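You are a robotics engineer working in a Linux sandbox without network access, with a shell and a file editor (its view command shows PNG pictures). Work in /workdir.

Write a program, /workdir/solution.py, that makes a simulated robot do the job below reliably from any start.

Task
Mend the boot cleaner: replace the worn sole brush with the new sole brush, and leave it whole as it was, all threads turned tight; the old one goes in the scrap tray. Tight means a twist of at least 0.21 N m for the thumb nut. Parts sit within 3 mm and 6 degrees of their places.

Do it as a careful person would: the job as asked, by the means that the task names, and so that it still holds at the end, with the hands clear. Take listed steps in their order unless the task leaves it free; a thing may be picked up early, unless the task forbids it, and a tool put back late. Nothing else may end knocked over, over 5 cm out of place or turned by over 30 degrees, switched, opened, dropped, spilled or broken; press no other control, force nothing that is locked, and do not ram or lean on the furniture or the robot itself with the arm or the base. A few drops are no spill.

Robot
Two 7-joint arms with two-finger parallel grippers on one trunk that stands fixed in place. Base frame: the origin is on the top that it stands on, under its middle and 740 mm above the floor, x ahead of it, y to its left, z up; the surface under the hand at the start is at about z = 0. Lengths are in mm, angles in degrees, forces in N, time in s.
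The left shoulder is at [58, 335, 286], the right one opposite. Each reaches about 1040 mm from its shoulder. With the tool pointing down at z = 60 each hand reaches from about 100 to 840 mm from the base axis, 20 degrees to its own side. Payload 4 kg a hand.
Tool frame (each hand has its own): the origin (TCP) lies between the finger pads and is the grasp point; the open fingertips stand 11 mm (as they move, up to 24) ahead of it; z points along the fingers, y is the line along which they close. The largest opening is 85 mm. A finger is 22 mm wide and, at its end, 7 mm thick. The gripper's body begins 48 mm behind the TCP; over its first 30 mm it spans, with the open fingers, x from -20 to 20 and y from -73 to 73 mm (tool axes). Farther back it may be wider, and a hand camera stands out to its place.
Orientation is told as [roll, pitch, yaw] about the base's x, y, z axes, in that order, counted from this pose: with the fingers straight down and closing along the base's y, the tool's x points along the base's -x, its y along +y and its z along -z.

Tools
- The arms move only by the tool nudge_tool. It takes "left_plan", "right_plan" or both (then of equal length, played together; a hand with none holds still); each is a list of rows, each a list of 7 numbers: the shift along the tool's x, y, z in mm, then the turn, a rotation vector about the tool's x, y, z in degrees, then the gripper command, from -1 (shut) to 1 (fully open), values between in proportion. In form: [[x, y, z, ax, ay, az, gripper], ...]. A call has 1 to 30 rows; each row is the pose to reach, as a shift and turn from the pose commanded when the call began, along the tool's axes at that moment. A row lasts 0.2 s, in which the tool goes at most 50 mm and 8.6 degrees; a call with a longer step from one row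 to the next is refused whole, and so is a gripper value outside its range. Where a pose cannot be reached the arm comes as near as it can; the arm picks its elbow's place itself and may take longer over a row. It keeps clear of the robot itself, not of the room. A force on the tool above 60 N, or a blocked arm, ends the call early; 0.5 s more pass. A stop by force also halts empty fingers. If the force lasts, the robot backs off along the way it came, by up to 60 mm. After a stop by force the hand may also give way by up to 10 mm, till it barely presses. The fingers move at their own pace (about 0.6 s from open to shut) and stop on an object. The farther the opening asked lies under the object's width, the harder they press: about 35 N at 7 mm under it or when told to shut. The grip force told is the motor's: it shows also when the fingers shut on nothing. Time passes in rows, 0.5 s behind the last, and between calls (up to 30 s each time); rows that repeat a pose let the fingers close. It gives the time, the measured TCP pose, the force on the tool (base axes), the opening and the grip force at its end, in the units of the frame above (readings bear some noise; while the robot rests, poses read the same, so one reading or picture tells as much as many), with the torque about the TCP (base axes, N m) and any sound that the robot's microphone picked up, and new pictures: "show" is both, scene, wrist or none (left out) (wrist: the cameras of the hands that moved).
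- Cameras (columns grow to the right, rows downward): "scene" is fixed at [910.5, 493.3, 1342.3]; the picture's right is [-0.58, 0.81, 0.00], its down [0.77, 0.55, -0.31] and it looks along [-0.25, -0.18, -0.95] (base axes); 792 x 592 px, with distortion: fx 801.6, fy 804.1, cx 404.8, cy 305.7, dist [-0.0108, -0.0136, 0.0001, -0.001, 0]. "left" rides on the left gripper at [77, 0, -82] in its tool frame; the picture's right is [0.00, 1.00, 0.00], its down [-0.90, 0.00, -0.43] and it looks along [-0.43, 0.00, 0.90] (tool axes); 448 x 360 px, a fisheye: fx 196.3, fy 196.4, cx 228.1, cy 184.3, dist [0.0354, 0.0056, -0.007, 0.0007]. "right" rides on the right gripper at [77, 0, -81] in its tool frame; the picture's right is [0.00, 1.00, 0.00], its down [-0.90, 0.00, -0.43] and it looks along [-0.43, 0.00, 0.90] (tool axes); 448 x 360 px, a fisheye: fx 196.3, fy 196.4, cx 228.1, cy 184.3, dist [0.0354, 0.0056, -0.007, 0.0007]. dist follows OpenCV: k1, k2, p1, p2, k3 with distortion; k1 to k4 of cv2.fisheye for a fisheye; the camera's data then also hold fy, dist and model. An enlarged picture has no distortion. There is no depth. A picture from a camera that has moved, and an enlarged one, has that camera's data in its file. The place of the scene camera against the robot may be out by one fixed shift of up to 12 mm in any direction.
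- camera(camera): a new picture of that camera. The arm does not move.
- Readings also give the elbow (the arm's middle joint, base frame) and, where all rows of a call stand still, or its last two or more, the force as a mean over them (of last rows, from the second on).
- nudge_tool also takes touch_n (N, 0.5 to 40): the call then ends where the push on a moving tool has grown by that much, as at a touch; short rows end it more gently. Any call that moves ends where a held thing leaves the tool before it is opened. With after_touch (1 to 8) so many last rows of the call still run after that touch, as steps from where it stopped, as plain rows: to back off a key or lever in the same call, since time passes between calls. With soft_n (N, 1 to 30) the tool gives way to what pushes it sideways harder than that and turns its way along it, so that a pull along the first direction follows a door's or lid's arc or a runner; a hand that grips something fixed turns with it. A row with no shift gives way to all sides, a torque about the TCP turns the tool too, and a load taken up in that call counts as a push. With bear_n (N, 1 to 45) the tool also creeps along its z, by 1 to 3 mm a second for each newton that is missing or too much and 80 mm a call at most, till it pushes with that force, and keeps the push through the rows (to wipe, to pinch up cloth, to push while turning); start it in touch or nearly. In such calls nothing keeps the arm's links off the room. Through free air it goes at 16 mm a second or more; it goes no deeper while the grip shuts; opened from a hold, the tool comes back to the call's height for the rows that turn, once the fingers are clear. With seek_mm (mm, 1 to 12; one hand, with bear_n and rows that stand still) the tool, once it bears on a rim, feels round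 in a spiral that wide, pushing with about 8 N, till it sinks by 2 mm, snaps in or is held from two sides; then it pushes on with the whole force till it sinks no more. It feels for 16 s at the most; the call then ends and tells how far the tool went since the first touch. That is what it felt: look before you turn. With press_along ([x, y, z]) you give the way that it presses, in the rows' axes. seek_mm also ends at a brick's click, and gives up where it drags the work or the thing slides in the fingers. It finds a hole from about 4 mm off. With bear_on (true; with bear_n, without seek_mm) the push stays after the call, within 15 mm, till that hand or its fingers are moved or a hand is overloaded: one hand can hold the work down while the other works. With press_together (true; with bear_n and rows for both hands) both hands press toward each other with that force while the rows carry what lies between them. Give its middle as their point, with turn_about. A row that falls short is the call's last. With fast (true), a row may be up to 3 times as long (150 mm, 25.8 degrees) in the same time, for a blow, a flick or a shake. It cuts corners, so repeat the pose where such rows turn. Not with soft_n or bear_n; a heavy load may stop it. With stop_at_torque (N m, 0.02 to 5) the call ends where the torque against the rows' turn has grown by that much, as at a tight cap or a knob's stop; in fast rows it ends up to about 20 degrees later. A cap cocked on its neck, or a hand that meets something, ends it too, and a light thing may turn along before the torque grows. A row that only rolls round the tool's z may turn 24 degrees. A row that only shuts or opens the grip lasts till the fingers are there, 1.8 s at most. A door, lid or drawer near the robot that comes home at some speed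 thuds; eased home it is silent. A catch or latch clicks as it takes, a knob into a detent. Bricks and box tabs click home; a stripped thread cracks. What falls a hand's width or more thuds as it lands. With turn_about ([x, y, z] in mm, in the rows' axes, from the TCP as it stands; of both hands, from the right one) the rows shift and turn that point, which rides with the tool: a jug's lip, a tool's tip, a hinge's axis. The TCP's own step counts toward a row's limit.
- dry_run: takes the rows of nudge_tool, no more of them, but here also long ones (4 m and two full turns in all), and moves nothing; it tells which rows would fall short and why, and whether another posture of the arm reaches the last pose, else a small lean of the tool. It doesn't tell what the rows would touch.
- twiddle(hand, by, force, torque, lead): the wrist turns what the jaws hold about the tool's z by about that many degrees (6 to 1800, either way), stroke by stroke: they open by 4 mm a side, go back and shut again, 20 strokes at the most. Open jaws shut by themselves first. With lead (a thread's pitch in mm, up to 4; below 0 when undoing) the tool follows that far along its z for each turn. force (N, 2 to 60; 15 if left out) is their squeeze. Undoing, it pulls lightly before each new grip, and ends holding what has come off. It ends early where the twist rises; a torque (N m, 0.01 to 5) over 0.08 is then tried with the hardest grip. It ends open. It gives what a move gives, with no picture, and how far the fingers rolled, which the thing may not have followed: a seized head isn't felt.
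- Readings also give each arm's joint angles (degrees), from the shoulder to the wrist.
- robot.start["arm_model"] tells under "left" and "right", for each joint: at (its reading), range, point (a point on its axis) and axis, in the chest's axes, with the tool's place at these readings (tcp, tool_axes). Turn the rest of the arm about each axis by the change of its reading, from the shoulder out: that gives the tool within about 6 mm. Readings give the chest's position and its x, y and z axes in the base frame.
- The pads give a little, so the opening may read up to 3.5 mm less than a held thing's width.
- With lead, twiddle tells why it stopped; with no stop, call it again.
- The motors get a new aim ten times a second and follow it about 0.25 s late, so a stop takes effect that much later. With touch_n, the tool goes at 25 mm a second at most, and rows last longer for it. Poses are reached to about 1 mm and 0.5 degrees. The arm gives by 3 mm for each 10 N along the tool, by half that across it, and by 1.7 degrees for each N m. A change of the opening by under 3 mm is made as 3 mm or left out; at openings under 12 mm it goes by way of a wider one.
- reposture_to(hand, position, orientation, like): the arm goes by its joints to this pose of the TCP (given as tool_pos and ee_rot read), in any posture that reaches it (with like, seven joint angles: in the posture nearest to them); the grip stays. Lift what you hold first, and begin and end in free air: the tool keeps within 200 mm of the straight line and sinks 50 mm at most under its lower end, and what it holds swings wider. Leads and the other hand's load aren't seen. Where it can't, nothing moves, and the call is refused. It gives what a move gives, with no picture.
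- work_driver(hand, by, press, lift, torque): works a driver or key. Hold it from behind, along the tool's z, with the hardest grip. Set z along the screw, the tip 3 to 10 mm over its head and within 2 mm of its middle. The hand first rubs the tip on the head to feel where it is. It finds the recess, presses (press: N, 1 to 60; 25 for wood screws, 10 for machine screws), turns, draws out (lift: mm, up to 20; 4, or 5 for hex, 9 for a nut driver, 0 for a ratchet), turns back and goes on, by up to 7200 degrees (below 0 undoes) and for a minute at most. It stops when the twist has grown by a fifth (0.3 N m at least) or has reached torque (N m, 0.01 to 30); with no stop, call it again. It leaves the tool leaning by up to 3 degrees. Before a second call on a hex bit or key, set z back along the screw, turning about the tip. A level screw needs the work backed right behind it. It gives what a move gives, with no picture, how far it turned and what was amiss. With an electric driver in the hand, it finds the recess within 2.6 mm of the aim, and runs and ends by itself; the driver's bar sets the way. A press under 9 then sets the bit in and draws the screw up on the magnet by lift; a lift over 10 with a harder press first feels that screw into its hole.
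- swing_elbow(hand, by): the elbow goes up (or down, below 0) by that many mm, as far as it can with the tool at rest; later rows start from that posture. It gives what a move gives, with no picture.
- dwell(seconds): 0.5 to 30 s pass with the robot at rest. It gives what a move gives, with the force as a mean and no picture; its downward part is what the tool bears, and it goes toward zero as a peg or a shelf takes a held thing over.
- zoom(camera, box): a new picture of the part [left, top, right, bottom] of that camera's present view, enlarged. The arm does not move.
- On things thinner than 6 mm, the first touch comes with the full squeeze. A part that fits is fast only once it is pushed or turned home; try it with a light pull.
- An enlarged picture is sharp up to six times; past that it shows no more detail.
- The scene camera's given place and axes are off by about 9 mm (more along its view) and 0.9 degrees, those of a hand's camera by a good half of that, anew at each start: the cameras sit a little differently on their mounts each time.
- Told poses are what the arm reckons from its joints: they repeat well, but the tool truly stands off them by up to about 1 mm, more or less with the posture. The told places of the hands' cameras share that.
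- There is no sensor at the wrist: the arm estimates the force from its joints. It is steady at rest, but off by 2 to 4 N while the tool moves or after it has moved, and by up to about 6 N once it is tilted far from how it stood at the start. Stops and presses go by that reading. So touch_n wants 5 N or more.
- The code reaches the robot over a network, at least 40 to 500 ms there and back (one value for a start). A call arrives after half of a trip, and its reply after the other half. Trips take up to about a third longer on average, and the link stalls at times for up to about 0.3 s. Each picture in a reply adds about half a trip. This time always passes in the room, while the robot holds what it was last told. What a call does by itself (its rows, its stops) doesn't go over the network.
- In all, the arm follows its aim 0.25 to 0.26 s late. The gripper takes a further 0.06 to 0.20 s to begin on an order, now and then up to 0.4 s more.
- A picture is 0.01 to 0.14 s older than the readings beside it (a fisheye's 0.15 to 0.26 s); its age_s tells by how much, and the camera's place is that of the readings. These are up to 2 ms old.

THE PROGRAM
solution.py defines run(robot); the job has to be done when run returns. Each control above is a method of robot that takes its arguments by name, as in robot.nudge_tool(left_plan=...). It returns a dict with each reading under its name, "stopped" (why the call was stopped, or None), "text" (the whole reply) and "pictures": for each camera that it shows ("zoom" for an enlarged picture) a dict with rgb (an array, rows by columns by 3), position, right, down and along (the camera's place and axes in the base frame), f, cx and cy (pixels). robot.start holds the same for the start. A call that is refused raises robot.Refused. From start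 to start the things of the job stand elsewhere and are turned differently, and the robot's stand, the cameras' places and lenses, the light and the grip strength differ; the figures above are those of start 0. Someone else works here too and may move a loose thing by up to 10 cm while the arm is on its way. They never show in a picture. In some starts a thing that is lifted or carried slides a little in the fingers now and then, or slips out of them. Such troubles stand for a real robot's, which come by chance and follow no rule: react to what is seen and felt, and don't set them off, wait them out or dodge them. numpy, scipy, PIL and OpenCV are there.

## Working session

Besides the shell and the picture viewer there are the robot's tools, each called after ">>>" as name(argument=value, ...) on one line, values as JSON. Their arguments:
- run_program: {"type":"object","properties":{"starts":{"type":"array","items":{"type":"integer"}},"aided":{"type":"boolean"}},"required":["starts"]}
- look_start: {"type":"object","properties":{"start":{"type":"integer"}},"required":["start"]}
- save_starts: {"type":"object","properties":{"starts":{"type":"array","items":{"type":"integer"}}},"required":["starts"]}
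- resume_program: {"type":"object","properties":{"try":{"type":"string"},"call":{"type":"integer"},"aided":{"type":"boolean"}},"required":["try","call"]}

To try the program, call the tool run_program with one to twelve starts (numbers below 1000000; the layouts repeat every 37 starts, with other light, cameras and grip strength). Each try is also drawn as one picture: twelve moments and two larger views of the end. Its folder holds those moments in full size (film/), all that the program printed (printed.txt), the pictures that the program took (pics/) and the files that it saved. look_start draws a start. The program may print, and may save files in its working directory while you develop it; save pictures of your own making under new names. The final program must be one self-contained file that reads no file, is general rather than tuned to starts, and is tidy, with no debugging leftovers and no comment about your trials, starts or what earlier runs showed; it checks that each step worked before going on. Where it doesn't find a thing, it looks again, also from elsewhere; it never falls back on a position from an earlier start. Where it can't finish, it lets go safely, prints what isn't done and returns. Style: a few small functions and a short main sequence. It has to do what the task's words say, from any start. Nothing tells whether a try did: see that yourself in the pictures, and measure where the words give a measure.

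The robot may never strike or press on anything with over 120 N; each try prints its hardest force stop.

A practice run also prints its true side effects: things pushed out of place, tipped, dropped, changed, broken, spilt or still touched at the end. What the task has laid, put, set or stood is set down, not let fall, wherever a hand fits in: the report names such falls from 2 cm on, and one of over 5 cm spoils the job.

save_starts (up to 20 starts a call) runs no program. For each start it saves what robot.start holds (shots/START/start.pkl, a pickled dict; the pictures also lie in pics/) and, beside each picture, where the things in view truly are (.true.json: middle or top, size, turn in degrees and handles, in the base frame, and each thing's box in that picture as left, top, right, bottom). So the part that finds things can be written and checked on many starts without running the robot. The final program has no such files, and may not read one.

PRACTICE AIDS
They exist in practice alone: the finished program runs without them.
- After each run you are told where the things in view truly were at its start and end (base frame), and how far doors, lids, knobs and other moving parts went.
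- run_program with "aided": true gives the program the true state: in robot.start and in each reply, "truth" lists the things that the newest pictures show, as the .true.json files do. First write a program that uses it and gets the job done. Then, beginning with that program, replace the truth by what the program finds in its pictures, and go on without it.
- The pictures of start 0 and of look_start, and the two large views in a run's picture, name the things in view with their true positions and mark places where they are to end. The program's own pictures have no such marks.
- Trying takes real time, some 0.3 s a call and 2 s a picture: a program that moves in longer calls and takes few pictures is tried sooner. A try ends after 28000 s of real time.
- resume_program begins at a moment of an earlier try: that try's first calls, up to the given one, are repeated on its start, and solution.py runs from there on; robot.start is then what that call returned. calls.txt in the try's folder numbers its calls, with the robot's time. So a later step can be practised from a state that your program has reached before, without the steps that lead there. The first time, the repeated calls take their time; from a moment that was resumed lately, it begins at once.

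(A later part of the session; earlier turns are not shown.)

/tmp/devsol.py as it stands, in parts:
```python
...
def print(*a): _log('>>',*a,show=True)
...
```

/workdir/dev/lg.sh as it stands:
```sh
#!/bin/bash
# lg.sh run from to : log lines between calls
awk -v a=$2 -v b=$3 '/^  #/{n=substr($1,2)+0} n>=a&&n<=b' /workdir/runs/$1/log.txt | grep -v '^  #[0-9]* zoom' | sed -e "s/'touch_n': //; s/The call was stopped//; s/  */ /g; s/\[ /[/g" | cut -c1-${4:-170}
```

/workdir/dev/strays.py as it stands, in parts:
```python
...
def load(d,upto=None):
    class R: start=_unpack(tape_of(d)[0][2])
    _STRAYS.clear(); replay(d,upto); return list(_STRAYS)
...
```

>>> run_program(starts=[74,76,78,80,81,83,84,86,87,88,89,90], aided=true)

```text
start 74: the program ran to its end; ended at 1338 s after 437 calls; force stops 0; side effects: none; picture: runs/036_start74/film.png
truly, at the start (base frame, mm): boot cleaner base middle [478.0, 276.0, 62.0], turned 166.0 degrees; keeper frame middle [478.0, 276.0, 42.0], turned 166.0 degrees; new sole brush middle [220.0, 238.0, 20.0], turned 136.0 degrees; side brush middle [564.0, 254.0, 71.0], turned 166.0 degrees; side brush middle [393.0, 297.0, 71.0], turned -14.0 degrees; thumb nut middle [575.0, 251.0, 117.0], turned 166.0 degrees; thumb nut middle [381.0, 300.0, 117.0], turned 166.0 degrees; worn sole brush middle [478.0, 276.0, 34.0], turned 166.0 degrees; scrap top [780.0, 275.0, 4.0], turned 180.0 degrees; leaflet middle [459.0, -228.0, 133.0], turned 165.0 degrees
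truly, at the end (base frame, mm): boot cleaner base middle [478.0, 275.0, 62.0], turned 166.0 degrees; keeper frame middle [478.0, 275.0, 42.0], turned 166.0 degrees; new sole brush middle [478.0, 275.0, 34.0], turned -14.0 degrees; side brush middle [564.0, 253.0, 71.0], turned 166.0 degrees; side brush middle [394.0, 297.0, 71.0], turned -14.0 degrees; thumb nut middle [575.0, 251.0, 117.0], turned 144.0 degrees; thumb nut middle [381.0, 300.0, 117.0], turned 133.0 degrees; worn sole brush middle [781.0, 276.0, 24.0], turned -179.0 degrees; scrap top [780.0, 275.0, 4.0], turned 180.0 degrees; scrap tray middle [780.0, 275.0, 15.0], turned 180.0 degrees
>> the keeper frame did not come down on its place; trying again
>> the fingers missed the thumb nut; trying again
>> The boot cleaner is mended.
calls 437 time 1338.0 cpu 28

start 76: the program ran to its end; ended at 1035 s after 369 calls; force stops 0; side effects: none; picture: runs/036_start76/film.png
truly, at the start (base frame, mm): boot cleaner base middle [544.0, 64.0, 62.0], turned -150.0 degrees; keeper frame middle [544.0, 64.0, 42.0], turned -150.0 degrees; new sole brush middle [278.0, 220.0, 20.0], turned 176.0 degrees; side brush middle [620.0, 108.0, 71.0], turned -150.0 degrees; side brush middle [467.0, 20.0, 71.0], turned 30.0 degrees; thumb nut middle [631.0, 114.0, 117.0], turned -150.0 degrees; thumb nut middle [457.0, 14.0, 117.0], turned -150.0 degrees; worn sole brush middle [544.0, 64.0, 34.0], turned -150.0 degrees; scrap top [780.0, 275.0, 4.0], turned 180.0 degrees; leaflet middle [350.0, -246.0, 133.0], turned 166.0 degrees
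truly, at the end (base frame, mm): boot cleaner base middle [544.0, 64.0, 62.0], turned -150.0 degrees; keeper frame middle [545.0, 64.0, 42.0], turned -150.0 degrees; new sole brush middle [544.0, 63.0, 34.0], turned -150.0 degrees; side brush middle [620.0, 107.0, 71.0], turned -151.0 degrees; side brush middle [467.0, 20.0, 71.0], turned 29.0 degrees; thumb nut middle [630.0, 114.0, 117.0], turned -165.0 degrees; thumb nut middle [457.0, 14.0, 117.0], turned -174.0 degrees; worn sole brush middle [779.0, 275.0, 24.0], turned 180.0 degrees; scrap top [780.0, 275.0, 4.0], turned 180.0 degrees; scrap tray middle [780.0, 275.0, 15.0], turned 180.0 degrees
>> The boot cleaner is mended.
calls 369 time 1034.6 cpu 25

start 78: the program ran to its end; ended at 1234 s after 446 calls; force stops 0; side effects: none; picture: runs/036_start78/film.png
truly, at the start (base frame, mm): boot cleaner base middle [209.0, 5.0, 62.0], turned 59.0 degrees; keeper frame middle [209.0, 5.0, 42.0], turned 59.0 degrees; new sole brush middle [242.0, 315.0, 20.0], turned 64.0 degrees; side brush middle [164.0, -71.0, 71.0], turned 59.0 degrees; side brush middle [254.0, 81.0, 71.0], turned -121.0 degrees; thumb nut middle [158.0, -81.0, 117.0], turned 59.0 degrees; thumb nut middle [261.0, 91.0, 117.0], turned 59.0 degrees; worn sole brush middle [209.0, 5.0, 34.0], turned 59.0 degrees; scrap top [275.0, -280.0, 4.0], turned 90.0 degrees; scrap tray middle [275.0, -280.0, 15.0], turned 90.0 degrees
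truly, at the end (base frame, mm): boot cleaner base middle [209.0, 5.0, 62.0], turned 59.0 degrees; keeper frame middle [209.0, 6.0, 42.0], turned 59.0 degrees; new sole brush middle [209.0, 6.0, 34.0], turned 59.0 degrees; side brush middle [163.0, -70.0, 71.0], turned 59.0 degrees; side brush middle [255.0, 81.0, 71.0], turned -121.0 degrees; thumb nut middle [158.0, -80.0, 117.0], turned 42.0 degrees; thumb nut middle [260.0, 91.0, 117.0], turned 34.0 degrees; worn sole brush middle [274.0, -280.0, 24.0], turned 90.0 degrees; scrap top [275.0, -280.0, 4.0], turned 90.0 degrees; scrap tray middle [275.0, -280.0, 15.0], turned 90.0 degrees
>> the fingers missed the side brush; trying again
>> the side brush is not where it was; trying again
>> the left arm did not get where it was sent; trying again
>> The boot cleaner is mended.
calls 446 time 1233.7 cpu 27

start 80: the program ran to its end; ended at 1128 s after 383 calls; force stops 0; side effects: none; picture: runs/036_start80/film.png
truly, at the start (base frame, mm): boot cleaner base middle [460.0, 181.0, 62.0], turned 143.0 degrees; keeper frame middle [460.0, 181.0, 42.0], turned 143.0 degrees; new sole brush middle [202.0, 206.0, 20.0], turned -93.0 degrees; side brush middle [530.0, 127.0, 71.0], turned 143.0 degrees; side brush middle [390.0, 234.0, 71.0], turned -37.0 degrees; thumb nut middle [539.0, 120.0, 117.0], turned 143.0 degrees; thumb nut middle [380.0, 241.0, 117.0], turned 143.0 degrees; worn sole brush middle [460.0, 181.0, 34.0], turned 143.0 degrees; scrap top [780.0, 275.0, 4.0], turned 180.0 degrees; leaflet middle [445.0, -200.0, 133.0], turned -175.0 degrees
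truly, at the end (base frame, mm): boot cleaner base middle [460.0, 180.0, 62.0], turned 143.0 degrees; keeper frame middle [461.0, 180.0, 42.0], turned 143.0 degrees; new sole brush middle [460.0, 181.0, 34.0], turned 143.0 degrees; side brush middle [530.0, 128.0, 71.0], turned 142.0 degrees; side brush middle [390.0, 234.0, 71.0], turned -37.0 degrees; thumb nut middle [540.0, 120.0, 117.0], turned 115.0 degrees; thumb nut middle [380.0, 241.0, 117.0], turned 126.0 degrees; worn sole brush middle [780.0, 275.0, 24.0], turned -180.0 degrees; scrap top [780.0, 275.0, 4.0], turned 180.0 degrees; leaflet middle [445.0, -200.0, 133.0], turned -175.0 degrees; scrap tray middle [780.0, 275.0, 15.0], turned 180.0 degrees
>> the fingers missed the keeper frame; trying again
>> The boot cleaner is mended.
calls 383 time 1127.4 cpu 25

start 81: the program ran to its end; ended at 798 s after 357 calls; force stops 0; side effects: none; picture: runs/036_start81/film.png
truly, at the start (base frame, mm): boot cleaner base middle [487.0, 78.0, 62.0], turned -175.0 degrees; keeper frame middle [487.0, 78.0, 42.0], turned -175.0 degrees; new sole brush middle [182.0, 249.0, 20.0], turned -101.0 degrees; side brush middle [575.0, 86.0, 71.0], turned -175.0 degrees; side brush middle [399.0, 71.0, 71.0], turned 5.0 degrees; thumb nut middle [587.0, 87.0, 117.0], turned -175.0 degrees; thumb nut middle [388.0, 70.0, 117.0], turned -175.0 degrees; worn sole brush middle [487.0, 78.0, 34.0], turned -175.0 degrees; scrap top [780.0, 275.0, 4.0], turned 180.0 degrees; leaflet middle [491.0, -186.0, 133.0], turned -174.0 degrees
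truly, at the end (base frame, mm): boot cleaner base middle [487.0, 78.0, 62.0], turned -175.0 degrees; keeper frame middle [159.0, -19.0, 12.0], turned 105.0 degrees; new sole brush middle [499.0, 82.0, 71.0], turned -170.0 degrees; side brush middle [698.0, 137.0, 38.0], turned 119.0 degrees; side brush middle [266.0, 91.0, 38.0], turned 134.0 degrees; thumb nut middle [687.0, 19.0, 8.0], turned -164.0 degrees; thumb nut middle [298.0, -16.0, 8.0], turned 162.0 degrees; worn sole brush middle [780.0, 274.0, 24.0], turned -180.0 degrees; scrap top [780.0, 275.0, 4.0], turned 180.0 degrees; leaflet middle [491.0, -186.0, 133.0], turned -174.0 degrees; scrap tray middle [780.0, 275.0, 15.0], turned 180.0 degrees
>> the side brush does not come free; trying again
>> the side brush does not come free; trying again
>> the keeper frame did not come down on its place; trying again
>> the fingers met something on their way to the new sole brush; trying again
>> the new sole brush does not show in its seat; trying again
>> the fingers missed the new sole brush; trying again
>> the fingers missed the new sole brush; trying again
>> the fingers missed the new sole brush; trying again
>> the fingers missed the new sole brush; trying again
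>> the fingers missed the new sole brush; trying again
>> the fingers missed the new sole brush; trying again
>> the fingers missed the new sole brush; trying again
>> the fingers missed the new sole brush; trying again
>> the fingers missed the new sole brush; trying again
>> the fingers missed the new sole brush; trying again
>> the fingers missed the new sole brush; trying again
>> the fingers missed the new sole brush; trying again
>> Stopped: the new sole brush could not be brought to its place. Not done: put in the new sole brush, put in the keeper frame, put in the side brush, put in the side brush, put on the thumb nut, put on the thumb nut.
calls 357 time 798.5 cpu 24

start 83: the program ran to its end; ended at 738 s after 254 calls; force stops 7, the hardest at 86 N; side effects: none; picture: runs/036_start83/film.png
truly, at the start (base frame, mm): boot cleaner base middle [210.0, 40.0, 62.0], turned 22.0 degrees; keeper frame middle [210.0, 40.0, 42.0], turned 22.0 degrees; new sole brush middle [326.0, 284.0, 20.0], turned -134.0 degrees; side brush middle [128.0, 7.0, 71.0], turned 22.0 degrees; side brush middle [292.0, 73.0, 71.0], turned -158.0 degrees; thumb nut middle [118.0, 2.0, 117.0], turned 22.0 degrees; thumb nut middle [303.0, 77.0, 117.0], turned 22.0 degrees; worn sole brush middle [210.0, 40.0, 34.0], turned 22.0 degrees; scrap top [375.0, -280.0, 4.0], turned 90.0 degrees; scrap tray middle [375.0, -280.0, 15.0], turned 90.0 degrees
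truly, at the end (base frame, mm): boot cleaner base middle [315.0, -76.0, 62.0], turned 6.0 degrees; keeper frame middle [326.0, -91.0, 100.0], turned 16.0 degrees; new sole brush middle [315.0, -75.0, 34.0], turned -174.0 degrees; side brush middle [72.0, 145.0, 38.0], turned -149.0 degrees; side brush middle [193.0, 190.0, 38.0], turned -149.0 degrees; thumb nut middle [129.0, -131.0, 8.0], turned 12.0 degrees; thumb nut middle [367.0, 175.0, 8.0], turned 17.0 degrees; worn sole brush middle [377.0, -296.0, 24.0], turned 89.0 degrees; scrap top [375.0, -280.0, 4.0], turned 90.0 degrees; scrap tray middle [375.0, -280.0, 15.0], turned 90.0 degrees
>> the keeper frame did not come down on its place; trying again
>> the right arm did not get where it was sent; trying again
>> the right arm did not get where it was sent; trying again
>> the right arm did not get where it was sent; trying again
>> the right arm did not get where it was sent; trying again
>> the right arm did not get where it was sent; trying again
>> the right arm did not get where it was sent; trying again
>> the right arm did not get where it was sent; trying again
>> the right arm did not get where it was sent; trying again
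>> the right arm did not get where it was sent; trying again
>> the right arm did not get where it was sent; trying again
>> the right arm did not get where it was sent; trying again
>> the right arm did not get where it was sent; trying again
>> the right arm did not get where it was sent; trying again
>> Stopped: the keeper frame could not be brought to its place. Not done: put in the keeper frame, put in the side brush, put in the side brush, put on the thumb nut, put on the thumb nut.
>> The hand may not be clear: the right arm did not get where it was sent.
calls 254 time 737.9 cpu 25

start 84: the program ran to its end; ended at 1277 s after 405 calls; force stops 0; side effects: none; picture: runs/036_start84/film.png
truly, at the start (base frame, mm): boot cleaner base middle [248.0, 6.0, 62.0], turned 28.0 degrees; keeper frame middle [248.0, 6.0, 42.0], turned 28.0 degrees; new sole brush middle [295.0, 396.0, 20.0], turned 84.0 degrees; side brush middle [170.0, -36.0, 71.0], turned 28.0 degrees; side brush middle [325.0, 47.0, 71.0], turned -152.0 degrees; thumb nut middle [159.0, -41.0, 117.0], turned 28.0 degrees; thumb nut middle [336.0, 53.0, 117.0], turned 28.0 degrees; worn sole brush middle [248.0, 6.0, 34.0], turned 28.0 degrees; scrap top [375.0, -380.0, 4.0], turned 90.0 degrees; scrap tray middle [375.0, -380.0, 15.0], turned 90.0 degrees
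truly, at the end (base frame, mm): boot cleaner base middle [248.0, 6.0, 62.0], turned 28.0 degrees; keeper frame middle [248.0, 5.0, 42.0], turned 28.0 degrees; new sole brush middle [248.0, 5.0, 34.0], turned -152.0 degrees; side brush middle [170.0, -36.0, 71.0], turned 29.0 degrees; side brush middle [325.0, 48.0, 71.0], turned -152.0 degrees; thumb nut middle [159.0, -41.0, 117.0], turned -6.0 degrees; thumb nut middle [336.0, 53.0, 117.0], turned 4.0 degrees; worn sole brush middle [374.0, -380.0, 24.0], turned -90.0 degrees; scrap top [375.0, -380.0, 4.0], turned 90.0 degrees
>> the keeper frame does not come free; trying again
>> The boot cleaner is mended.
calls 405 time 1277.2 cpu 25

start 86: the program ran to its end; ended at 1000 s after 371 calls; force stops 0; side effects: none; picture: runs/036_start86/film.png
truly, at the start (base frame, mm): boot cleaner base middle [483.0, 137.0, 62.0], turned -175.0 degrees; keeper frame middle [483.0, 137.0, 42.0], turned -175.0 degrees; new sole brush middle [266.0, 281.0, 20.0], turned -73.0 degrees; side brush middle [571.0, 144.0, 71.0], turned -175.0 degrees; side brush middle [395.0, 130.0, 71.0], turned 5.0 degrees; thumb nut middle [583.0, 145.0, 117.0], turned -175.0 degrees; thumb nut middle [383.0, 129.0, 117.0], turned -175.0 degrees; worn sole brush middle [483.0, 137.0, 34.0], turned -175.0 degrees; scrap top [780.0, 275.0, 4.0], turned 180.0 degrees; leaflet middle [567.0, -209.0, 133.0], turned -175.0 degrees
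truly, at the end (base frame, mm): boot cleaner base middle [483.0, 138.0, 62.0], turned -175.0 degrees; keeper frame middle [483.0, 138.0, 42.0], turned -176.0 degrees; new sole brush middle [483.0, 137.0, 34.0], turned -175.0 degrees; side brush middle [571.0, 144.0, 71.0], turned -176.0 degrees; side brush middle [396.0, 131.0, 71.0], turned 4.0 degrees; thumb nut middle [583.0, 146.0, 117.0], turned 166.0 degrees; thumb nut middle [383.0, 130.0, 117.0], turned 165.0 degrees; worn sole brush middle [781.0, 273.0, 24.0], turned 179.0 degrees; scrap top [780.0, 275.0, 4.0], turned 180.0 degrees; scrap tray middle [780.0, 275.0, 15.0], turned 180.0 degrees; leaflet middle [567.0, -209.0, 133.0], turned -175.0 degrees
>> The boot cleaner is mended.
calls 371 time 1000.1 cpu 25

start 87: the program ran to its end; ended at 756 s after 276 calls; force stops 0; side effects: bs side0 is still touched; picture: runs/036_start87/film.png
truly, at the start (base frame, mm): boot cleaner base middle [202.0, -31.0, 62.0], turned 81.0 degrees; keeper frame middle [202.0, -31.0, 42.0], turned 81.0 degrees; new sole brush middle [253.0, 225.0, 20.0], turned 102.0 degrees; side brush middle [188.0, -118.0, 71.0], turned 81.0 degrees; side brush middle [217.0, 56.0, 71.0], turned -99.0 degrees; thumb nut middle [186.0, -129.0, 117.0], turned 81.0 degrees; thumb nut middle [219.0, 68.0, 117.0], turned 81.0 degrees; worn sole brush middle [202.0, -31.0, 34.0], turned 81.0 degrees; scrap top [225.0, -330.0, 4.0], turned 90.0 degrees; scrap tray middle [225.0, -330.0, 15.0], turned 90.0 degrees
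truly, at the end (base frame, mm): boot cleaner base middle [202.0, -31.0, 62.0], turned 81.0 degrees; keeper frame middle [203.0, -32.0, 42.0], turned 80.0 degrees; new sole brush middle [203.0, -30.0, 34.0], turned 81.0 degrees; side brush middle [88.0, -2.0, 34.0], turned -171.0 degrees; side brush middle [78.0, 122.0, 38.0], turned -120.0 degrees; thumb nut middle [12.0, 176.0, 8.0], turned 152.0 degrees; thumb nut middle [134.0, 192.0, 8.0], turned 73.0 degrees; worn sole brush middle [225.0, -330.0, 24.0], turned 90.0 degrees; scrap top [225.0, -330.0, 4.0], turned 90.0 degrees; leaflet middle [-210.0, -84.0, 133.0], turned 82.0 degrees; scrap tray middle [225.0, -330.0, 15.0], turned 90.0 degrees
>> the new sole brush slipped from the fingers; trying again
>> the side brush slipped from the fingers; trying again
>> Stopped: the side brush cannot be handled where it lies. Not done: put in the side brush, put in the side brush, put on the thumb nut, put on the thumb nut.
calls 276 time 755.6 cpu 23

start 88: the program ran to its end; ended at 727 s after 242 calls; force stops 0; side effects: none; picture: runs/036_start88/film.png
truly, at the start (base frame, mm): boot cleaner base middle [542.0, -107.0, 62.0], turned -19.0 degrees; keeper frame middle [542.0, -107.0, 42.0], turned -19.0 degrees; new sole brush middle [913.0, -217.0, 20.0], turned 88.0 degrees; side brush middle [459.0, -78.0, 71.0], turned -19.0 degrees; side brush middle [626.0, -135.0, 71.0], turned 161.0 degrees; thumb nut middle [448.0, -74.0, 117.0], turned -19.0 degrees; thumb nut middle [637.0, -139.0, 117.0], turned -19.0 degrees; worn sole brush middle [542.0, -107.0, 34.0], turned -19.0 degrees; scrap top [399.0, -296.0, 4.0], turned -1.0 degrees; leaflet middle [429.0, 191.0,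 133.0], turned -7.0 degrees; scrap tray middle [399.0, -296.0, 15.0], turned -1.0 degrees
truly, at the end (base frame, mm): boot cleaner base middle [542.0, -107.0, 62.0], turned -19.0 degrees; keeper frame middle [315.0, -68.0, 12.0], turned 91.0 degrees; new sole brush middle [973.0, -212.0, 20.0], turned 77.0 degrees; side brush middle [197.0, 4.0, 38.0], turned -134.0 degrees; side brush middle [708.0, -256.0, 38.0], turned -134.0 degrees; thumb nut middle [575.0, -263.0, 8.0], turned -71.0 degrees; thumb nut middle [646.0, 8.0, 8.0], turned -1.0 degrees; worn sole brush middle [399.0, -297.0, 24.0], turned -2.0 degrees; scrap top [399.0, -296.0, 4.0], turned -2.0 degrees; scrap tray middle [399.0, -296.0, 15.0], turned -2.0 degrees
>> the thumb nut slipped from the fingers; trying again
>> the fingers missed the new sole brush; trying again
>> the fingers missed the new sole brush; trying again
>> the fingers missed the new sole brush; trying again
>> the fingers missed the new sole brush; trying again
>> the fingers missed the new sole brush; trying again
>> the fingers missed the new sole brush; trying again
>> the fingers missed the new sole brush; trying again
>> Stopped: the new sole brush cannot be handled where it lies. Not done: put in the new sole brush, put in the keeper frame, put in the side brush, put in the side brush, put on the thumb nut, put on the thumb nut.
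calls 242 time 726.5 cpu 29

start 89: the program ran to its end; ended at 988 s after 360 calls; force stops 0; side effects: none; picture: runs/036_start89/film.png
truly, at the start (base frame, mm): boot cleaner base middle [462.0, 97.0, 62.0], turned 156.0 degrees; keeper frame middle [462.0, 97.0, 42.0], turned 156.0 degrees; new sole brush middle [265.0, 297.0, 20.0], turned -157.0 degrees; side brush middle [542.0, 61.0, 71.0], turned 156.0 degrees; side brush middle [382.0, 134.0, 71.0], turned -24.0 degrees; thumb nut middle [553.0, 56.0, 117.0], turned 156.0 degrees; thumb nut middle [371.0, 139.0, 117.0], turned 156.0 degrees; worn sole brush middle [462.0, 97.0, 34.0], turned 156.0 degrees; scrap top [780.0, 275.0, 4.0], turned 180.0 degrees; leaflet middle [513.0, -203.0, 133.0], turned -168.0 degrees
truly, at the end (base frame, mm): boot cleaner base middle [462.0, 97.0, 62.0], turned 155.0 degrees; keeper frame middle [462.0, 97.0, 42.0], turned 156.0 degrees; new sole brush middle [462.0, 98.0, 34.0], turned 155.0 degrees; side brush middle [543.0, 61.0, 71.0], turned 155.0 degrees; side brush middle [382.0, 133.0, 71.0], turned -24.0 degrees; thumb nut middle [553.0, 56.0, 117.0], turned 135.0 degrees; thumb nut middle [371.0, 139.0, 117.0], turned 124.0 degrees; worn sole brush middle [780.0, 275.0, 24.0], turned -180.0 degrees; scrap top [780.0, 275.0, 4.0], turned 180.0 degrees; leaflet middle [513.0, -203.0, 133.0], turned -168.0 degrees; scrap tray middle [780.0, 275.0, 15.0], turned 180.0 degrees
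>> The boot cleaner is mended.
calls 360 time 988.2 cpu 25

start 90: the program ran to its end; ended at 1143 s after 384 calls; force stops 0; side effects: none; picture: runs/036_start90/film.png
truly, at the start (base frame, mm): boot cleaner base middle [546.0, 73.0, 62.0], turned -163.0 degrees; keeper frame middle [546.0, 73.0, 42.0], turned -163.0 degrees; new sole brush middle [279.0, 309.0, 20.0], turned 131.0 degrees; side brush middle [630.0, 99.0, 71.0], turned -163.0 degrees; side brush middle [461.0, 48.0, 71.0], turned 17.0 degrees; thumb nut middle [641.0, 102.0, 117.0], turned -163.0 degrees; thumb nut middle [450.0, 44.0, 117.0], turned -163.0 degrees; worn sole brush middle [546.0, 73.0, 34.0], turned -163.0 degrees; scrap top [600.0, 283.0, 4.0], turned -3.0 degrees; leaflet middle [581.0, -262.0, 133.0], turned 179.0 degrees; scrap tray middle [600.0, 283.0, 15.0], turned -3.0 degrees
truly, at the end (base frame, mm): boot cleaner base middle [546.0, 73.0, 62.0], turned -163.0 degrees; keeper frame middle [546.0, 73.0, 42.0], turned -163.0 degrees; new sole brush middle [546.0, 73.0, 34.0], turned 17.0 degrees; side brush middle [629.0, 99.0, 71.0], turned -163.0 degrees; side brush middle [461.0, 47.0, 71.0], turned 17.0 degrees; thumb nut middle [641.0, 102.0, 117.0], turned 178.0 degrees; thumb nut middle [450.0, 44.0, 117.0], turned 175.0 degrees; worn sole brush middle [600.0, 283.0, 24.0], turned 177.0 degrees; scrap top [600.0, 283.0, 4.0], turned -3.0 degrees; scrap tray middle [600.0, 283.0, 15.0], turned -3.0 degrees; leaflet middle [581.0, -262.0, 133.0], turned 179.0 degrees
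>> the keeper frame does not come free; trying again
>> The boot cleaner is mended.
calls 384 time 1142.6 cpu 24
```

```bash
cd /workdir; cat dev/why.sh; dev/why.sh 036_start81 'does not show in its seat' 48 8 150 | grep -v 'fit#.*share 0\.[0-4]'; python3 dev/events.py runs/036_start81 | cut -c1-170 | head -20
```

```text
#!/bin/bash
# why.sh run pattern before after [width]
grep -m1 -B$3 -A$4 "$2" /workdir/runs/$1/log.txt | grep -v "zoom" | sed -e "s/'touch_n': //; s/  */ /g; s/\[ /[/g; s/q3,7 /q/; s/'bear_n': 10, //" | cut -c1-${5:-250}
 #222 r 1 {15} t577.8 p[176.2 222.9 59.7] r[-0.1 0.4 -101. ] F[0.9 -0.4 -0.3] Tz-0.01 o68.3/0.0 q10,8 
move new sole brush base
locate base
 #223 r 17 t581.8 p[459.7 75.9 178.5] r[-0.4 0. -174.6] F[0.9 -0.3 -1.4] Tz-0.02 o68.3/0.1 q29,-25 
 fit#224 BASE [485.8 78.6 0. 5.2 0. 0. ] share 1.00
pick new sole brush
locate new sole brush
 #225 r 16 t585.9 p[177.1 222.1 156. ] r[-0.1 0.2 -101. ] F[1.5 -1. -1. ] Tz0.12 o74.5/0.1 q10,6 
 fit#226 NEW_BRUSH [192. 238.4 0. 78.2 0. 0. ] share 0.51
 #227 r 9 t588.7 p[186.9 214. 73.5] r[-0.1 0.2 -102. ] F[0.3 -0.9 0. ] Tz0.2 o64.4/0.0 q10,8 
 #228 r 2 {6.0} t591.2 p[186.8 213.8 24.6] r[-0.1 0.2 -102. ] F[0.8 -0.6 0.9] Tz0.16 o64.4/0.0 q9,9 
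 #229 r 1 t592.4 p[186.7 213.6 25.6] r[0. 0.1 -102. ] F[0.5 -0.8 0.6] Tz0.1 o50.1/43.5 q9,9 
 fit#230 NEW_BRUSH [192.8 246.5 0.3 77. 0. 0. ] share 0.57
 fit#230 NEW_BRUSH [192.7 246.5 0.3 76.9 0. 0. ] share 0.57
 fit#230 NEW_BRUSH [192.4 246. 3.6 76.8 2.4 -0. ] share 0.57
 hold change [-7.4 -1.1 -0.5 -0. 0. -1.2] now [-33.4 -0.5 -25.5 178.8 0. 0. ]
 #231 r 4 {7} t594.2 p[187. 213.7 31.7] r[-0.1 0. -102. ] F[0.9 -1.7 -2.1] Tz0.0 o50.1/43.7 q9,9 
 #232 r 1 {12} t595.1 p[187. 213.3 39.2] r[-0.1 0. -102. ] F[1.6 -2.2 -2.4] Tz-0.01 o50.1/44.2 q10,9 
place new sole brush base
 #233 r 21 t599.9 p[394.2 122.1 161.8] r[-0.5 -0.3 -155.4] F[1.3 -1.8 -1.7] Tz-0.03 o50.1/43.9 q24,-16 
 #234 r 9 t602.2 p[453.1 74.2 161.6] r[-0.3 -0.3 -173.6] F[0.4 -0.6 -0.8] Tz0.11 o50.1/43.8 q28,-24 
 fit#235 NEW_BRUSH [494.8 81.3 134.8 3.9 0. 0. ] share 0.54
 fit#235 NEW_BRUSH [494.8 81.2 134.8 4.1 0. 0. ] share 0.56
 fit#235 NEW_BRUSH [494.2 81.4 139.8 3.9 3.7 -0. ] share 0.54
 hold change [-9.3 -2.9 -1.6 -0. -0. -1.3] now [-42.7 -2.7 -27.1 177.5 0. 0. ]
 #236 r 2 t603.7 p[443.9 70.4 161.2] r[-0.2 -0.2 -172.5] F[1.3 -1.7 -1.5] Tz0.11 o50.1/44.2 q28,-24 
 #237 r 3 {6.0} t608.9 p[443.2 70.1 45.9] r[-0.1 -0.2 -172.5] F[0. -0.8 -0.7] Tz0.02 o50.1/44.1 q25,-20 
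 #238 r 12 {6.0} t611.3 p[444.1 71.7 40. ] r[-0.2 -0.1 -172.5] F[0.3 -0.8 -0.2] Tz0.05 o50.1/43.7 q25,-20 ['STOP9 touch']
 lowered new sole brush off [-0. -1.5 -1. -0.2 -0.1 -0.2]
 #239 r 1 t612.4 p[444.1 71.7 40. ] r[-0.2 -0.1 -172.5] F[0.7 -0.7 -0.1] Tz0.05 o68.0/0.1 q25,-20 
 #240 r 1 {15} t614.2 p[444.2 70.8 70.6] r[-0.3 0. -172.5] F[1.1 -2.2 -2. ] Tz-0.08 o68.0/0.0 q26,-21 
sits new sole brush
locate base
 #241 r 9 t616.6 p[486.3 78.5 179.7] r[-0.2 0.1 -174.3] F[1.3 -3.1 -0.7] Tz0.1 o68.0/0.0 q27,-25 
 fit#242 BASE [485.5 78.5 0. 5.2 0. 0. ] share 0.99
locate base
 #244 r 16 t620.6 p[487. 79. 180.5] r[0. 0.3 -104.6] F[0.5 -1.3 -0.6] Tz0.09 o68.0/0.1 q11,37 
 fit#245 BASE [486.4 78. 0. 5.2 0. 0. ] share 0.84
>> the new sole brush does not show in its seat; trying again
 #247 r 1 t621.7 p[487. 79. 180.4] r[0. 0.2 -104.7] F[0.5 -1.3 -0.7] Tz0.09 o68.0/0.1 q11,37 
 #248 r 1 {15} t623.5 p[486.3 78.8 210.8] r[0. 0.3 -104.7] F[2. -1.3 -1.9] Tz0.04 o68.0/0.1 q11,36 
move new sole brush base
locate base
 #249 r 16 t627.3 p[472. 76.6 179.1] r[-0.1 -0.2 -174.9] F[1.3 -2.4 -0.2] Tz0.3 o68.0/0.0 q28,-26 
 fit#250 BASE [485.7 78.5 0. 5.2 0. 0. ] share 1.00
pick new sole brush
036_start81 219 MOVED new sole brush [182. 249.  20.   0.] [208. 294.  20.   0.] t 572.3 
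036_start81 231 MOVED new sole brush [206. 294.  20.   0.] [206. 294.  26.   0.] t 594.2 
036_start81 232 MOVED new sole brush [206. 294.  26.   0.] [206. 293.  33.   0.] t 595.1 
036_start81 233 MOVED new sole brush [206. 293.  33.   0.] [470. 155. 155.   1.] t 599.9 
036_start81 234 MOVED new sole brush [470. 155. 155.   1.] [535.  82. 155.   1.] t 602.2 
036_start81 236 MOVED new sole brush [535.  82. 155.   1.] [526.  80. 155.   1.] t 603.7 
036_start81 237 MOVED new sole brush [526.  80. 155.   1.] [504.  77.  85.  36.] t 608.9 
036_start81 238 MOVED new sole brush [504.  77.  85.  36.] [504.  79.  80.  37.] t 611.3 stopped in row 9 (right hand): the force on the tool changed by as much as was as
036_start81 239 MOVED new sole brush [504.  79.  80.  37.] [500.  78.  72.  29.] t 612.4 
```

```bash
cd /workdir; dev/why.sh 036_start83 'keeper frame did not come down' 32 12 165 ; python3 dev/events.py runs/036_start83 | cut -c1-170 | head -14
```

```text
 #217 r 11 t610.1 p[324.3 -90.4 155.1] r[-0.1 -0.2 -164.9] F[0.1 3.8 2.1] Tz-0.09 o85.3/0.0 q46,-3 
 fit#218 FRAME [324. -89.4 0. 15. 0. 0. ] share 0.91
 #219 r 9 t613.2 p[323.2 -89.7 50.4] r[-0.1 -0.2 -164.9] F[-0.8 0.9 3.1] Tz-0.09 o85.3/0.0 q34,11 
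 #220 r 1 {6.0} t615.1 p[323.3 -89.7 25.3] r[-0.1 -0.3 -165. ] F[1. -0.7 2.2] Tz0.0 o85.3/0.0 q30,14 
 #221 r 1 t616.7 p[323.2 -89.8 25.7] r[-0.2 -0.3 -165. ] F[0.4 -0.1 3.4] Tz-0.07 o72.9/34.5 q30,14 
 fit#222 FRAME [325.3 -90.8 1.1 14.9 0. 0. ] share 1.00
 fit#222 FRAME [325.3 -90.8 1.1 14.9 0. 0. ] share 1.00
 fit#222 FRAME [325.4 -90.8 1.4 14.9 0.3 -0. ] share 1.00
 hold change [-1. 1.6 0.3 0. 0. -0.2] now [-1. 1.6 -24.7 179.8 0. 0. ]
 #223 r 4 {7} t619.1 p[323.2 -89.1 32. ] r[-0.1 -0.3 -164.9] F[1.1 1.4 -1.9] Tz-0.18 o72.5/33.8 q31,13 
 #224 r 1 {12} t620.2 p[323.3 -89.6 39.5] r[-0.1 -0.2 -165. ] F[1.1 1.1 -1.3] Tz-0.24 o72.5/34.2 q32,12 
place keeper frame base
 #225 r 17 t624.4 p[209.1 41.3 162.6] r[0. 0.1 -159.7] F[1.7 1.2 -1.1] Tz-0.04 o72.5/34.1 q43,-25 
 fit#226 FRAME [211.4 40.4 138.1 19.8 0. 0. ] share 0.95
 fit#226 FRAME [211.4 40.4 138.1 19.8 0. 0. ] share 0.96
 fit#226 FRAME [211.4 40.4 138.1 19.8 -0.1 0. ] share 0.96
 hold change [-0.2 0.1 0.2 -0. 0. -0.3] now [-1.2 1.7 -24.5 179.5 0. 0. ]
 #227 r 2 t626.5 p[209.2 41.3 162.5] r[0. 0.1 -159.7] F[1.7 1.1 -1.1] Tz-0.04 o72.5/33.9 q43,-25 
 #228 r 3 {6.0} t628.3 p[209.2 40.3 146.7] r[0. 0.1 -159.6] F[2.9 2. 0.7] Tz0.01 o72.5/33.8 q42,-24 ['STOP1 touch']
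 #229 r 2 {'seek_mm': 4} t638.4 p[217.7 45.3 116.8] r[0.5 -8.2 -159.3] F[1.8 2. -0.2] Tz-0.05 o72.0/33.8 q36,-17 ['the right: [8.4, 4.0, -26.8]', 'STOP2 it sank and 
 #230 r 2 {6.0} t639.7 p[217.6 45.4 116.8] r[0.5 -8. -159.3] F[3.3 2.4 -3. ] Tz-0.14 o72.0/34.0 q35,-17 ['STOP1 touch']
 #231 r 2 {'seek_mm': 4} t657.1 p[218.3 45.3 115.5] r[0.9 -9.7 -159.3] F[7.1 7. 4.7] Tz0.27 o72.0/34.2 q32,-18 ['the right: [0.5, -0.2, -1.3]']
 #232 r 2 {6.0} t658.4 p[218.3 45.3 115.5] r[0.9 -9.6 -159.3] F[1. 1.6 -0.6] Tz-0.02 o72.0/33.9 q32,-18 ['STOP1 touch']
 #233 r 2 {'seek_mm': 4} t675.8 p[218.1 45.6 115. ] r[2.1 -9.9 -159. ] F[2.7 3.9 10.2] Tz-0.08 o72.0/33.9 q29,-21 ['the right: [-0.1, 0.3, -0.5]']
 #234 r 2 {6.0} t677.0 p[218.2 45.6 115. ] r[2. -9.8 -159. ] F[2.2 5.3 -0.6] Tz0.01 o72.0/33.8 q29,-21 ['STOP1 touch']
 #235 r 2 {'seek_mm': 4} t694.5 p[219.4 41.6 114.8] r[1. -8.8 -156.8] F[2.3 1.5 9.5] Tz-0.5 o72.0/34.0 q26,-20 ['the right: [1.3, -3.9, -0.4]']
 #236 r 2 {6.0} t695.8 p[219.4 41.6 114.9] r[1. -8.7 -156.7] F[3.1 3.6 -1.3] Tz-0.33 o72.0/33.9 q26,-20 ['STOP1 touch']
 lowered keeper frame off [-10.3 3.5 60.6 1.2 -8.7 2.7]
 #237 r 1 {15} t697.2 p[219. 38.4 114.7] r[1.2 -8.6 -155.9] F[2.6 -1.1 0. ] Tz-0.13 o72.0/34.2 q26,-20 ['STOP1 touch']
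>> the keeper frame did not come down on its place; trying again
move keeper frame base
place keeper frame
 #238 r 21 t702.7 p[329. -85.3 80.4] r[-1.9 0.1 -165. ] F[-3. -5. 45.3] Tz-0.56 o77.9/30.9 q28,1 
>> the right arm did not get where it was sent; trying again
move keeper frame base
place keeper frame
 #239 r 7 t704.6 p[330.9 -85.5 82. ] r[-2. -0.7 -165.6] F[-3.2 -4. 1.4] Tz-0.46 o75.2/32.5 q28,1 ['stops so far: 1, the hardest at 68 N', 'STOP4 the force on the too
>> the right arm did not get where it was sent; trying again
move keeper frame base
place keeper frame
 #240 r 7 t707.2 p[330.6 -84.4 75.3] r[-1.3 0.4 -165.3] F[4.1 -4.7 48.6] Tz-0.51 o82.7/27.4 q27,0 ['stops so far: 1, the hardest at 68 N']
>> the right arm did not get where it was sent; trying again
036_start83 152 slide side brush [ 10.   0. -28.   0.] [  9.  -0. -30.   4.] z 173 
036_start83 155 slide side brush [  9.  -0. -30.   4.] [  9.   0. -30.   1.] z 66 
036_start83 229 slide keeper frame [  0.   0. -14.   2.] [ -0.  -0. -13.  17.] z 104 stopped in row 2 (right hand): it sank and bears again, or i
036_start83 238 MOVED boot cleaner base [209.  38.  62.   0.] [315. -76.  62.   0.] t 702.7 
036_start83 238 LOST keeper frame [218.  37. 103.  17.] [325. -89. 100.  19.] t 702.7 
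036_start83 238 MOVED new sole brush [210.  38.  34.   0.] [315. -75.  34.   0.] t 702.7 
```

```bash
cd /workdir; cat > dev/truth.py <<'E'
"""truth.py run name calls..."""
import pickle,sys
t=pickle.load(open(f'/workdir/runs/{sys.argv[1]}/tape.pkl','rb'))
for n in map(int,sys.argv[3:]):
    print(n,[(x['name'][:10],x['centre'],x['yaw'],x.get('tilt')) for x in t[n][2].get('truth') or [] if any(k in x['name'] for k in sys.argv[2].split(',')) and 'centre' in x])
E
dev/lg.sh 036_start83 205 217 150 | grep -E 'fit|calib'; grep calib runs/036_start83/log.txt; python3 dev/truth.py 036_start83 base,frame 0 206 216 226 227 228 229; echo; dev/why.sh 036_start74 'keeper frame did not come down' 22 1 165;  echo; dev/why.sh 036_start81 'keeper frame did not come down' 14 1 165
```

```text
 fit#213 BASE [211.4 40. 0. 20.2 0. 0. ] share 0.88
 fit#214 NEW_BRUSH [212.8 38.6 14. 20.5 0. 0. ] share 0.79
 fit#216 BASE [211. 40.1 0. 20.2 0. 0. ] share 0.93
    calib [8.65, 3.07, -4.73, -0.82, -1.42, 1.68] [210.7  41.3   0.   20.2   0.    0. ] 0.31
    calib [3.97, -0.91, -4.26, 0.02, -0.48, 1.04] [211.1  40.3   0.   21.3   0.    0. ] 0.22
0 [('boot clean', [210.0, 40.0, 62.0], 22.0, 0), ('keeper fra', [210.0, 40.0, 42.0], 22.0, 0)]
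206 [('boot clean', [210.0, 40.0, 62.0], 22.0, 0), ('keeper fra', [323.0, -89.0, 12.0], 17.0, 0)]
216 [('boot clean', [210.0, 40.0, 62.0], 22.0, 0), ('keeper fra', [323.0, -89.0, 12.0], 17.0, 0)]
226 [('boot clean', [210.0, 40.0, 62.0], 22.0, 0), ('keeper fra', [209.0, 41.0, 149.0], 22.0, 0)]
227 [('boot clean', [210.0, 40.0, 62.0], 22.0, 0), ('keeper fra', [209.0, 41.0, 149.0], 22.0, 0)]
228 [('boot clean', [210.0, 40.0, 62.0], 22.0, 0), ('keeper fra', [209.0, 40.0, 133.0], 21.0, 2)]
229 [('boot clean', [210.0, 40.0, 62.0], 22.0, 0), ('keeper fra', [216.0, 45.0, 104.0], 21.0, 17)]

 hold change [0.4 -1. 1.2 0. 0. 0.1] now [0.4 -1. -23.8 -179.9 0. 0. ]
 #236 l 4 {7} t673.0 p[469.1 112.7 33.2] r[-0.1 -0.1 165.9] F[0.5 1.2 -3.5] Tz-0.05 o72.4/37.7 q-5,-19 
 #237 l 1 {12} t674.2 p[468.8 113.1 39.5] r[-0.1 -0.2 165.9] F[1.2 0.5 -3.7] Tz-0.08 o72.4/37.5 q-5,-19 
place keeper frame base
 #238 l 20 t679.1 p[477.3 273.6 161.7] r[-0.3 0.2 167.7] F[-0.9 0.1 -2.5] Tz0.13 o72.4/37.3 q-5,2 
 fit#239 FRAME [477.6 275.6 138.1 -12.1 0. 0. ] share 0.85
 fit#239 FRAME [477.6 275.6 138.1 -12.1 0. 0. ] share 0.85
 fit#239 FRAME [477.3 275.6 138.1 -12.1 -0.4 -0. ] share 0.90
 hold change [-0.4 -0.1 0. 0. -0. 0.3] now [-0. -1.1 -23.8 -179.6 0. 0. ]
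 #240 l 2 t681.5 p[479.3 274.8 161.8] r[-0.3 0.2 167.7] F[-0.7 0.3 -2.9] Tz0.05 o72.4/37.6 q-5,2 
 #241 l 3 {6.0} t683.8 p[480.9 274.1 138.1] r[-0.3 -0.1 167.4] F[3. -1. -3.1] Tz-0.18 o72.1/38.2 q-5,2 ['STOP1 touch']
 #242 l 2 {'seek_mm': 4} t689.8 p[487.8 272. 117. ] r[-0.6 -7. 166.3] F[2.6 -1. -4.1] Tz-0.12 o72.1/37.8 q-4,2 ['the left: [6.8, -1.6, -18.0]', 'STOP2 it sank and be
 #243 l 2 {6.0} t691.3 p[487.8 272. 117. ] r[-0.6 -6.8 166.3] F[0.8 -0.5 -3.4] Tz-0.05 o72.1/37.5 q-4,2 ['STOP1 touch']
 #244 l 2 {'seek_mm': 4} t703.4 p[491.6 282.5 115.4] r[0.8 -9.6 160.7] F[1.6 -1. 2.8] Tz-0.35 o72.1/37.8 q-6,8 ['the left: [3.8, 10.5, -1.3]']
 #245 l 2 {6.0} t704.7 p[491.6 282.3 115.4] r[1. -9.5 160.9] F[0.2 -1. -2.2] Tz-0.16 o72.1/38.0 q-6,8 ['STOP1 touch']
 #246 l 2 {'seek_mm': 4} t722.2 p[490.6 279.3 114.8] r[-0.4 -10.6 162.1] F[2.7 -0.7 3.1] Tz0.67 o72.1/38.2 q-4,6 ['the left: [-0.7, -3.1, -0.5]']
 #247 l 2 {6.0} t723.6 p[490.7 279.4 114.8] r[-0.4 -10.5 162.1] F[2.7 -0.3 -1.8] Tz0.29 o72.1/37.6 q-5,6 ['STOP1 touch']
 #248 l 2 {'seek_mm': 4} t742.9 p[487.8 295.7 76.1] r[2.6 -1.8 153.3] F[-0.2 0.1 -3.5] Tz-0.05 o72.1/38.0 q-9,18 ['the left: [-3.0, 16.3, -38.9]', 'STOP2 it sank and
 #249 l 1 {6.0} t744.2 p[488.2 295.7 76. ] r[2.6 -1.8 153.2] F[0.2 -0.6 -2.7] Tz0.04 o72.1/38.0 q-9,18 ['STOP1 touch']
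 lowered keeper frame off [-4.6 -23.5 22.3 2.4 -2.1 -13.9]
 #250 l 2 {15} t748.4 p[487.9 295.8 159.1] r[2.6 -1.7 153.2] F[-0.6 -1.2 -4. ] Tz0.11 o72.1/37.8 q-10,19 
>> the keeper frame did not come down on its place; trying again
move keeper frame base

 #165 l 1 t454.6 p[487.9 77.5 56.1] r[-0.4 -0.1 -174.6] F[1.3 0.1 -0.1] Tz-0.03 o72.0/43.2 q5,-32 
 #166 l 5 {7} t456.2 p[487.9 77.6 63.1] r[-0.2 -0.1 -174.6] F[-0.2 1.3 -3.4] Tz-0.06 o72.0/43.5 q5,-32 
 #167 l 3 {12} t460.7 p[487.7 76.5 161. ] r[-0.2 -0.1 -174.6] F[-1.4 0.2 -4.3] Tz-0.09 o72.0/43.6 q6,-33 
place keeper frame
 #168 l 19 t465.0 p[490.3 240.5 55.9] r[-0.3 0.1 -179.7] F[-0.7 0.2 -2.3] Tz-0.08 o72.0/43.6 q4,-9 
 fit#169 FRAME [489.5 237.4 31.3 0.3 0. 0. ] share 0.99
 fit#169 FRAME [489.5 237.4 31.3 0.3 0. 0. ] share 0.99
 fit#169 FRAME [489.3 237.4 31. 0.3 -0.4 -0. ] share 1.00
 hold change [0.3 2.9 0.9 0. -0. 0.3] now [0.3 2.9 -24.1 -179.7 0. 0. ]
 #170 l 2 t466.5 p[490.3 242.7 56.3] r[-0.3 0.1 179.8] F[-0.1 -1.9 -3.8] Tz-0.06 o72.0/43.5 q4,-8 
 #171 l 1 {6.0} t468.0 p[490.7 243.3 43.2] r[-0.3 0.1 179.8] F[2.1 -0.4 -4.5] Tz-0.05 o72.0/43.7 q4,-8 ['STOP1 touch']
 lowered keeper frame off [0.5 -0.2 18.9 -0.3 0.1 0.1]
 #172 l 1 {15} t469.3 p[490.9 242.8 63.5] r[-0.3 0.1 179.8] F[0.2 -0.8 -3.5] Tz-0.2 o72.0/44.3 q4,-8 
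>> the keeper frame did not come down on its place; trying again
place keeper frame
```

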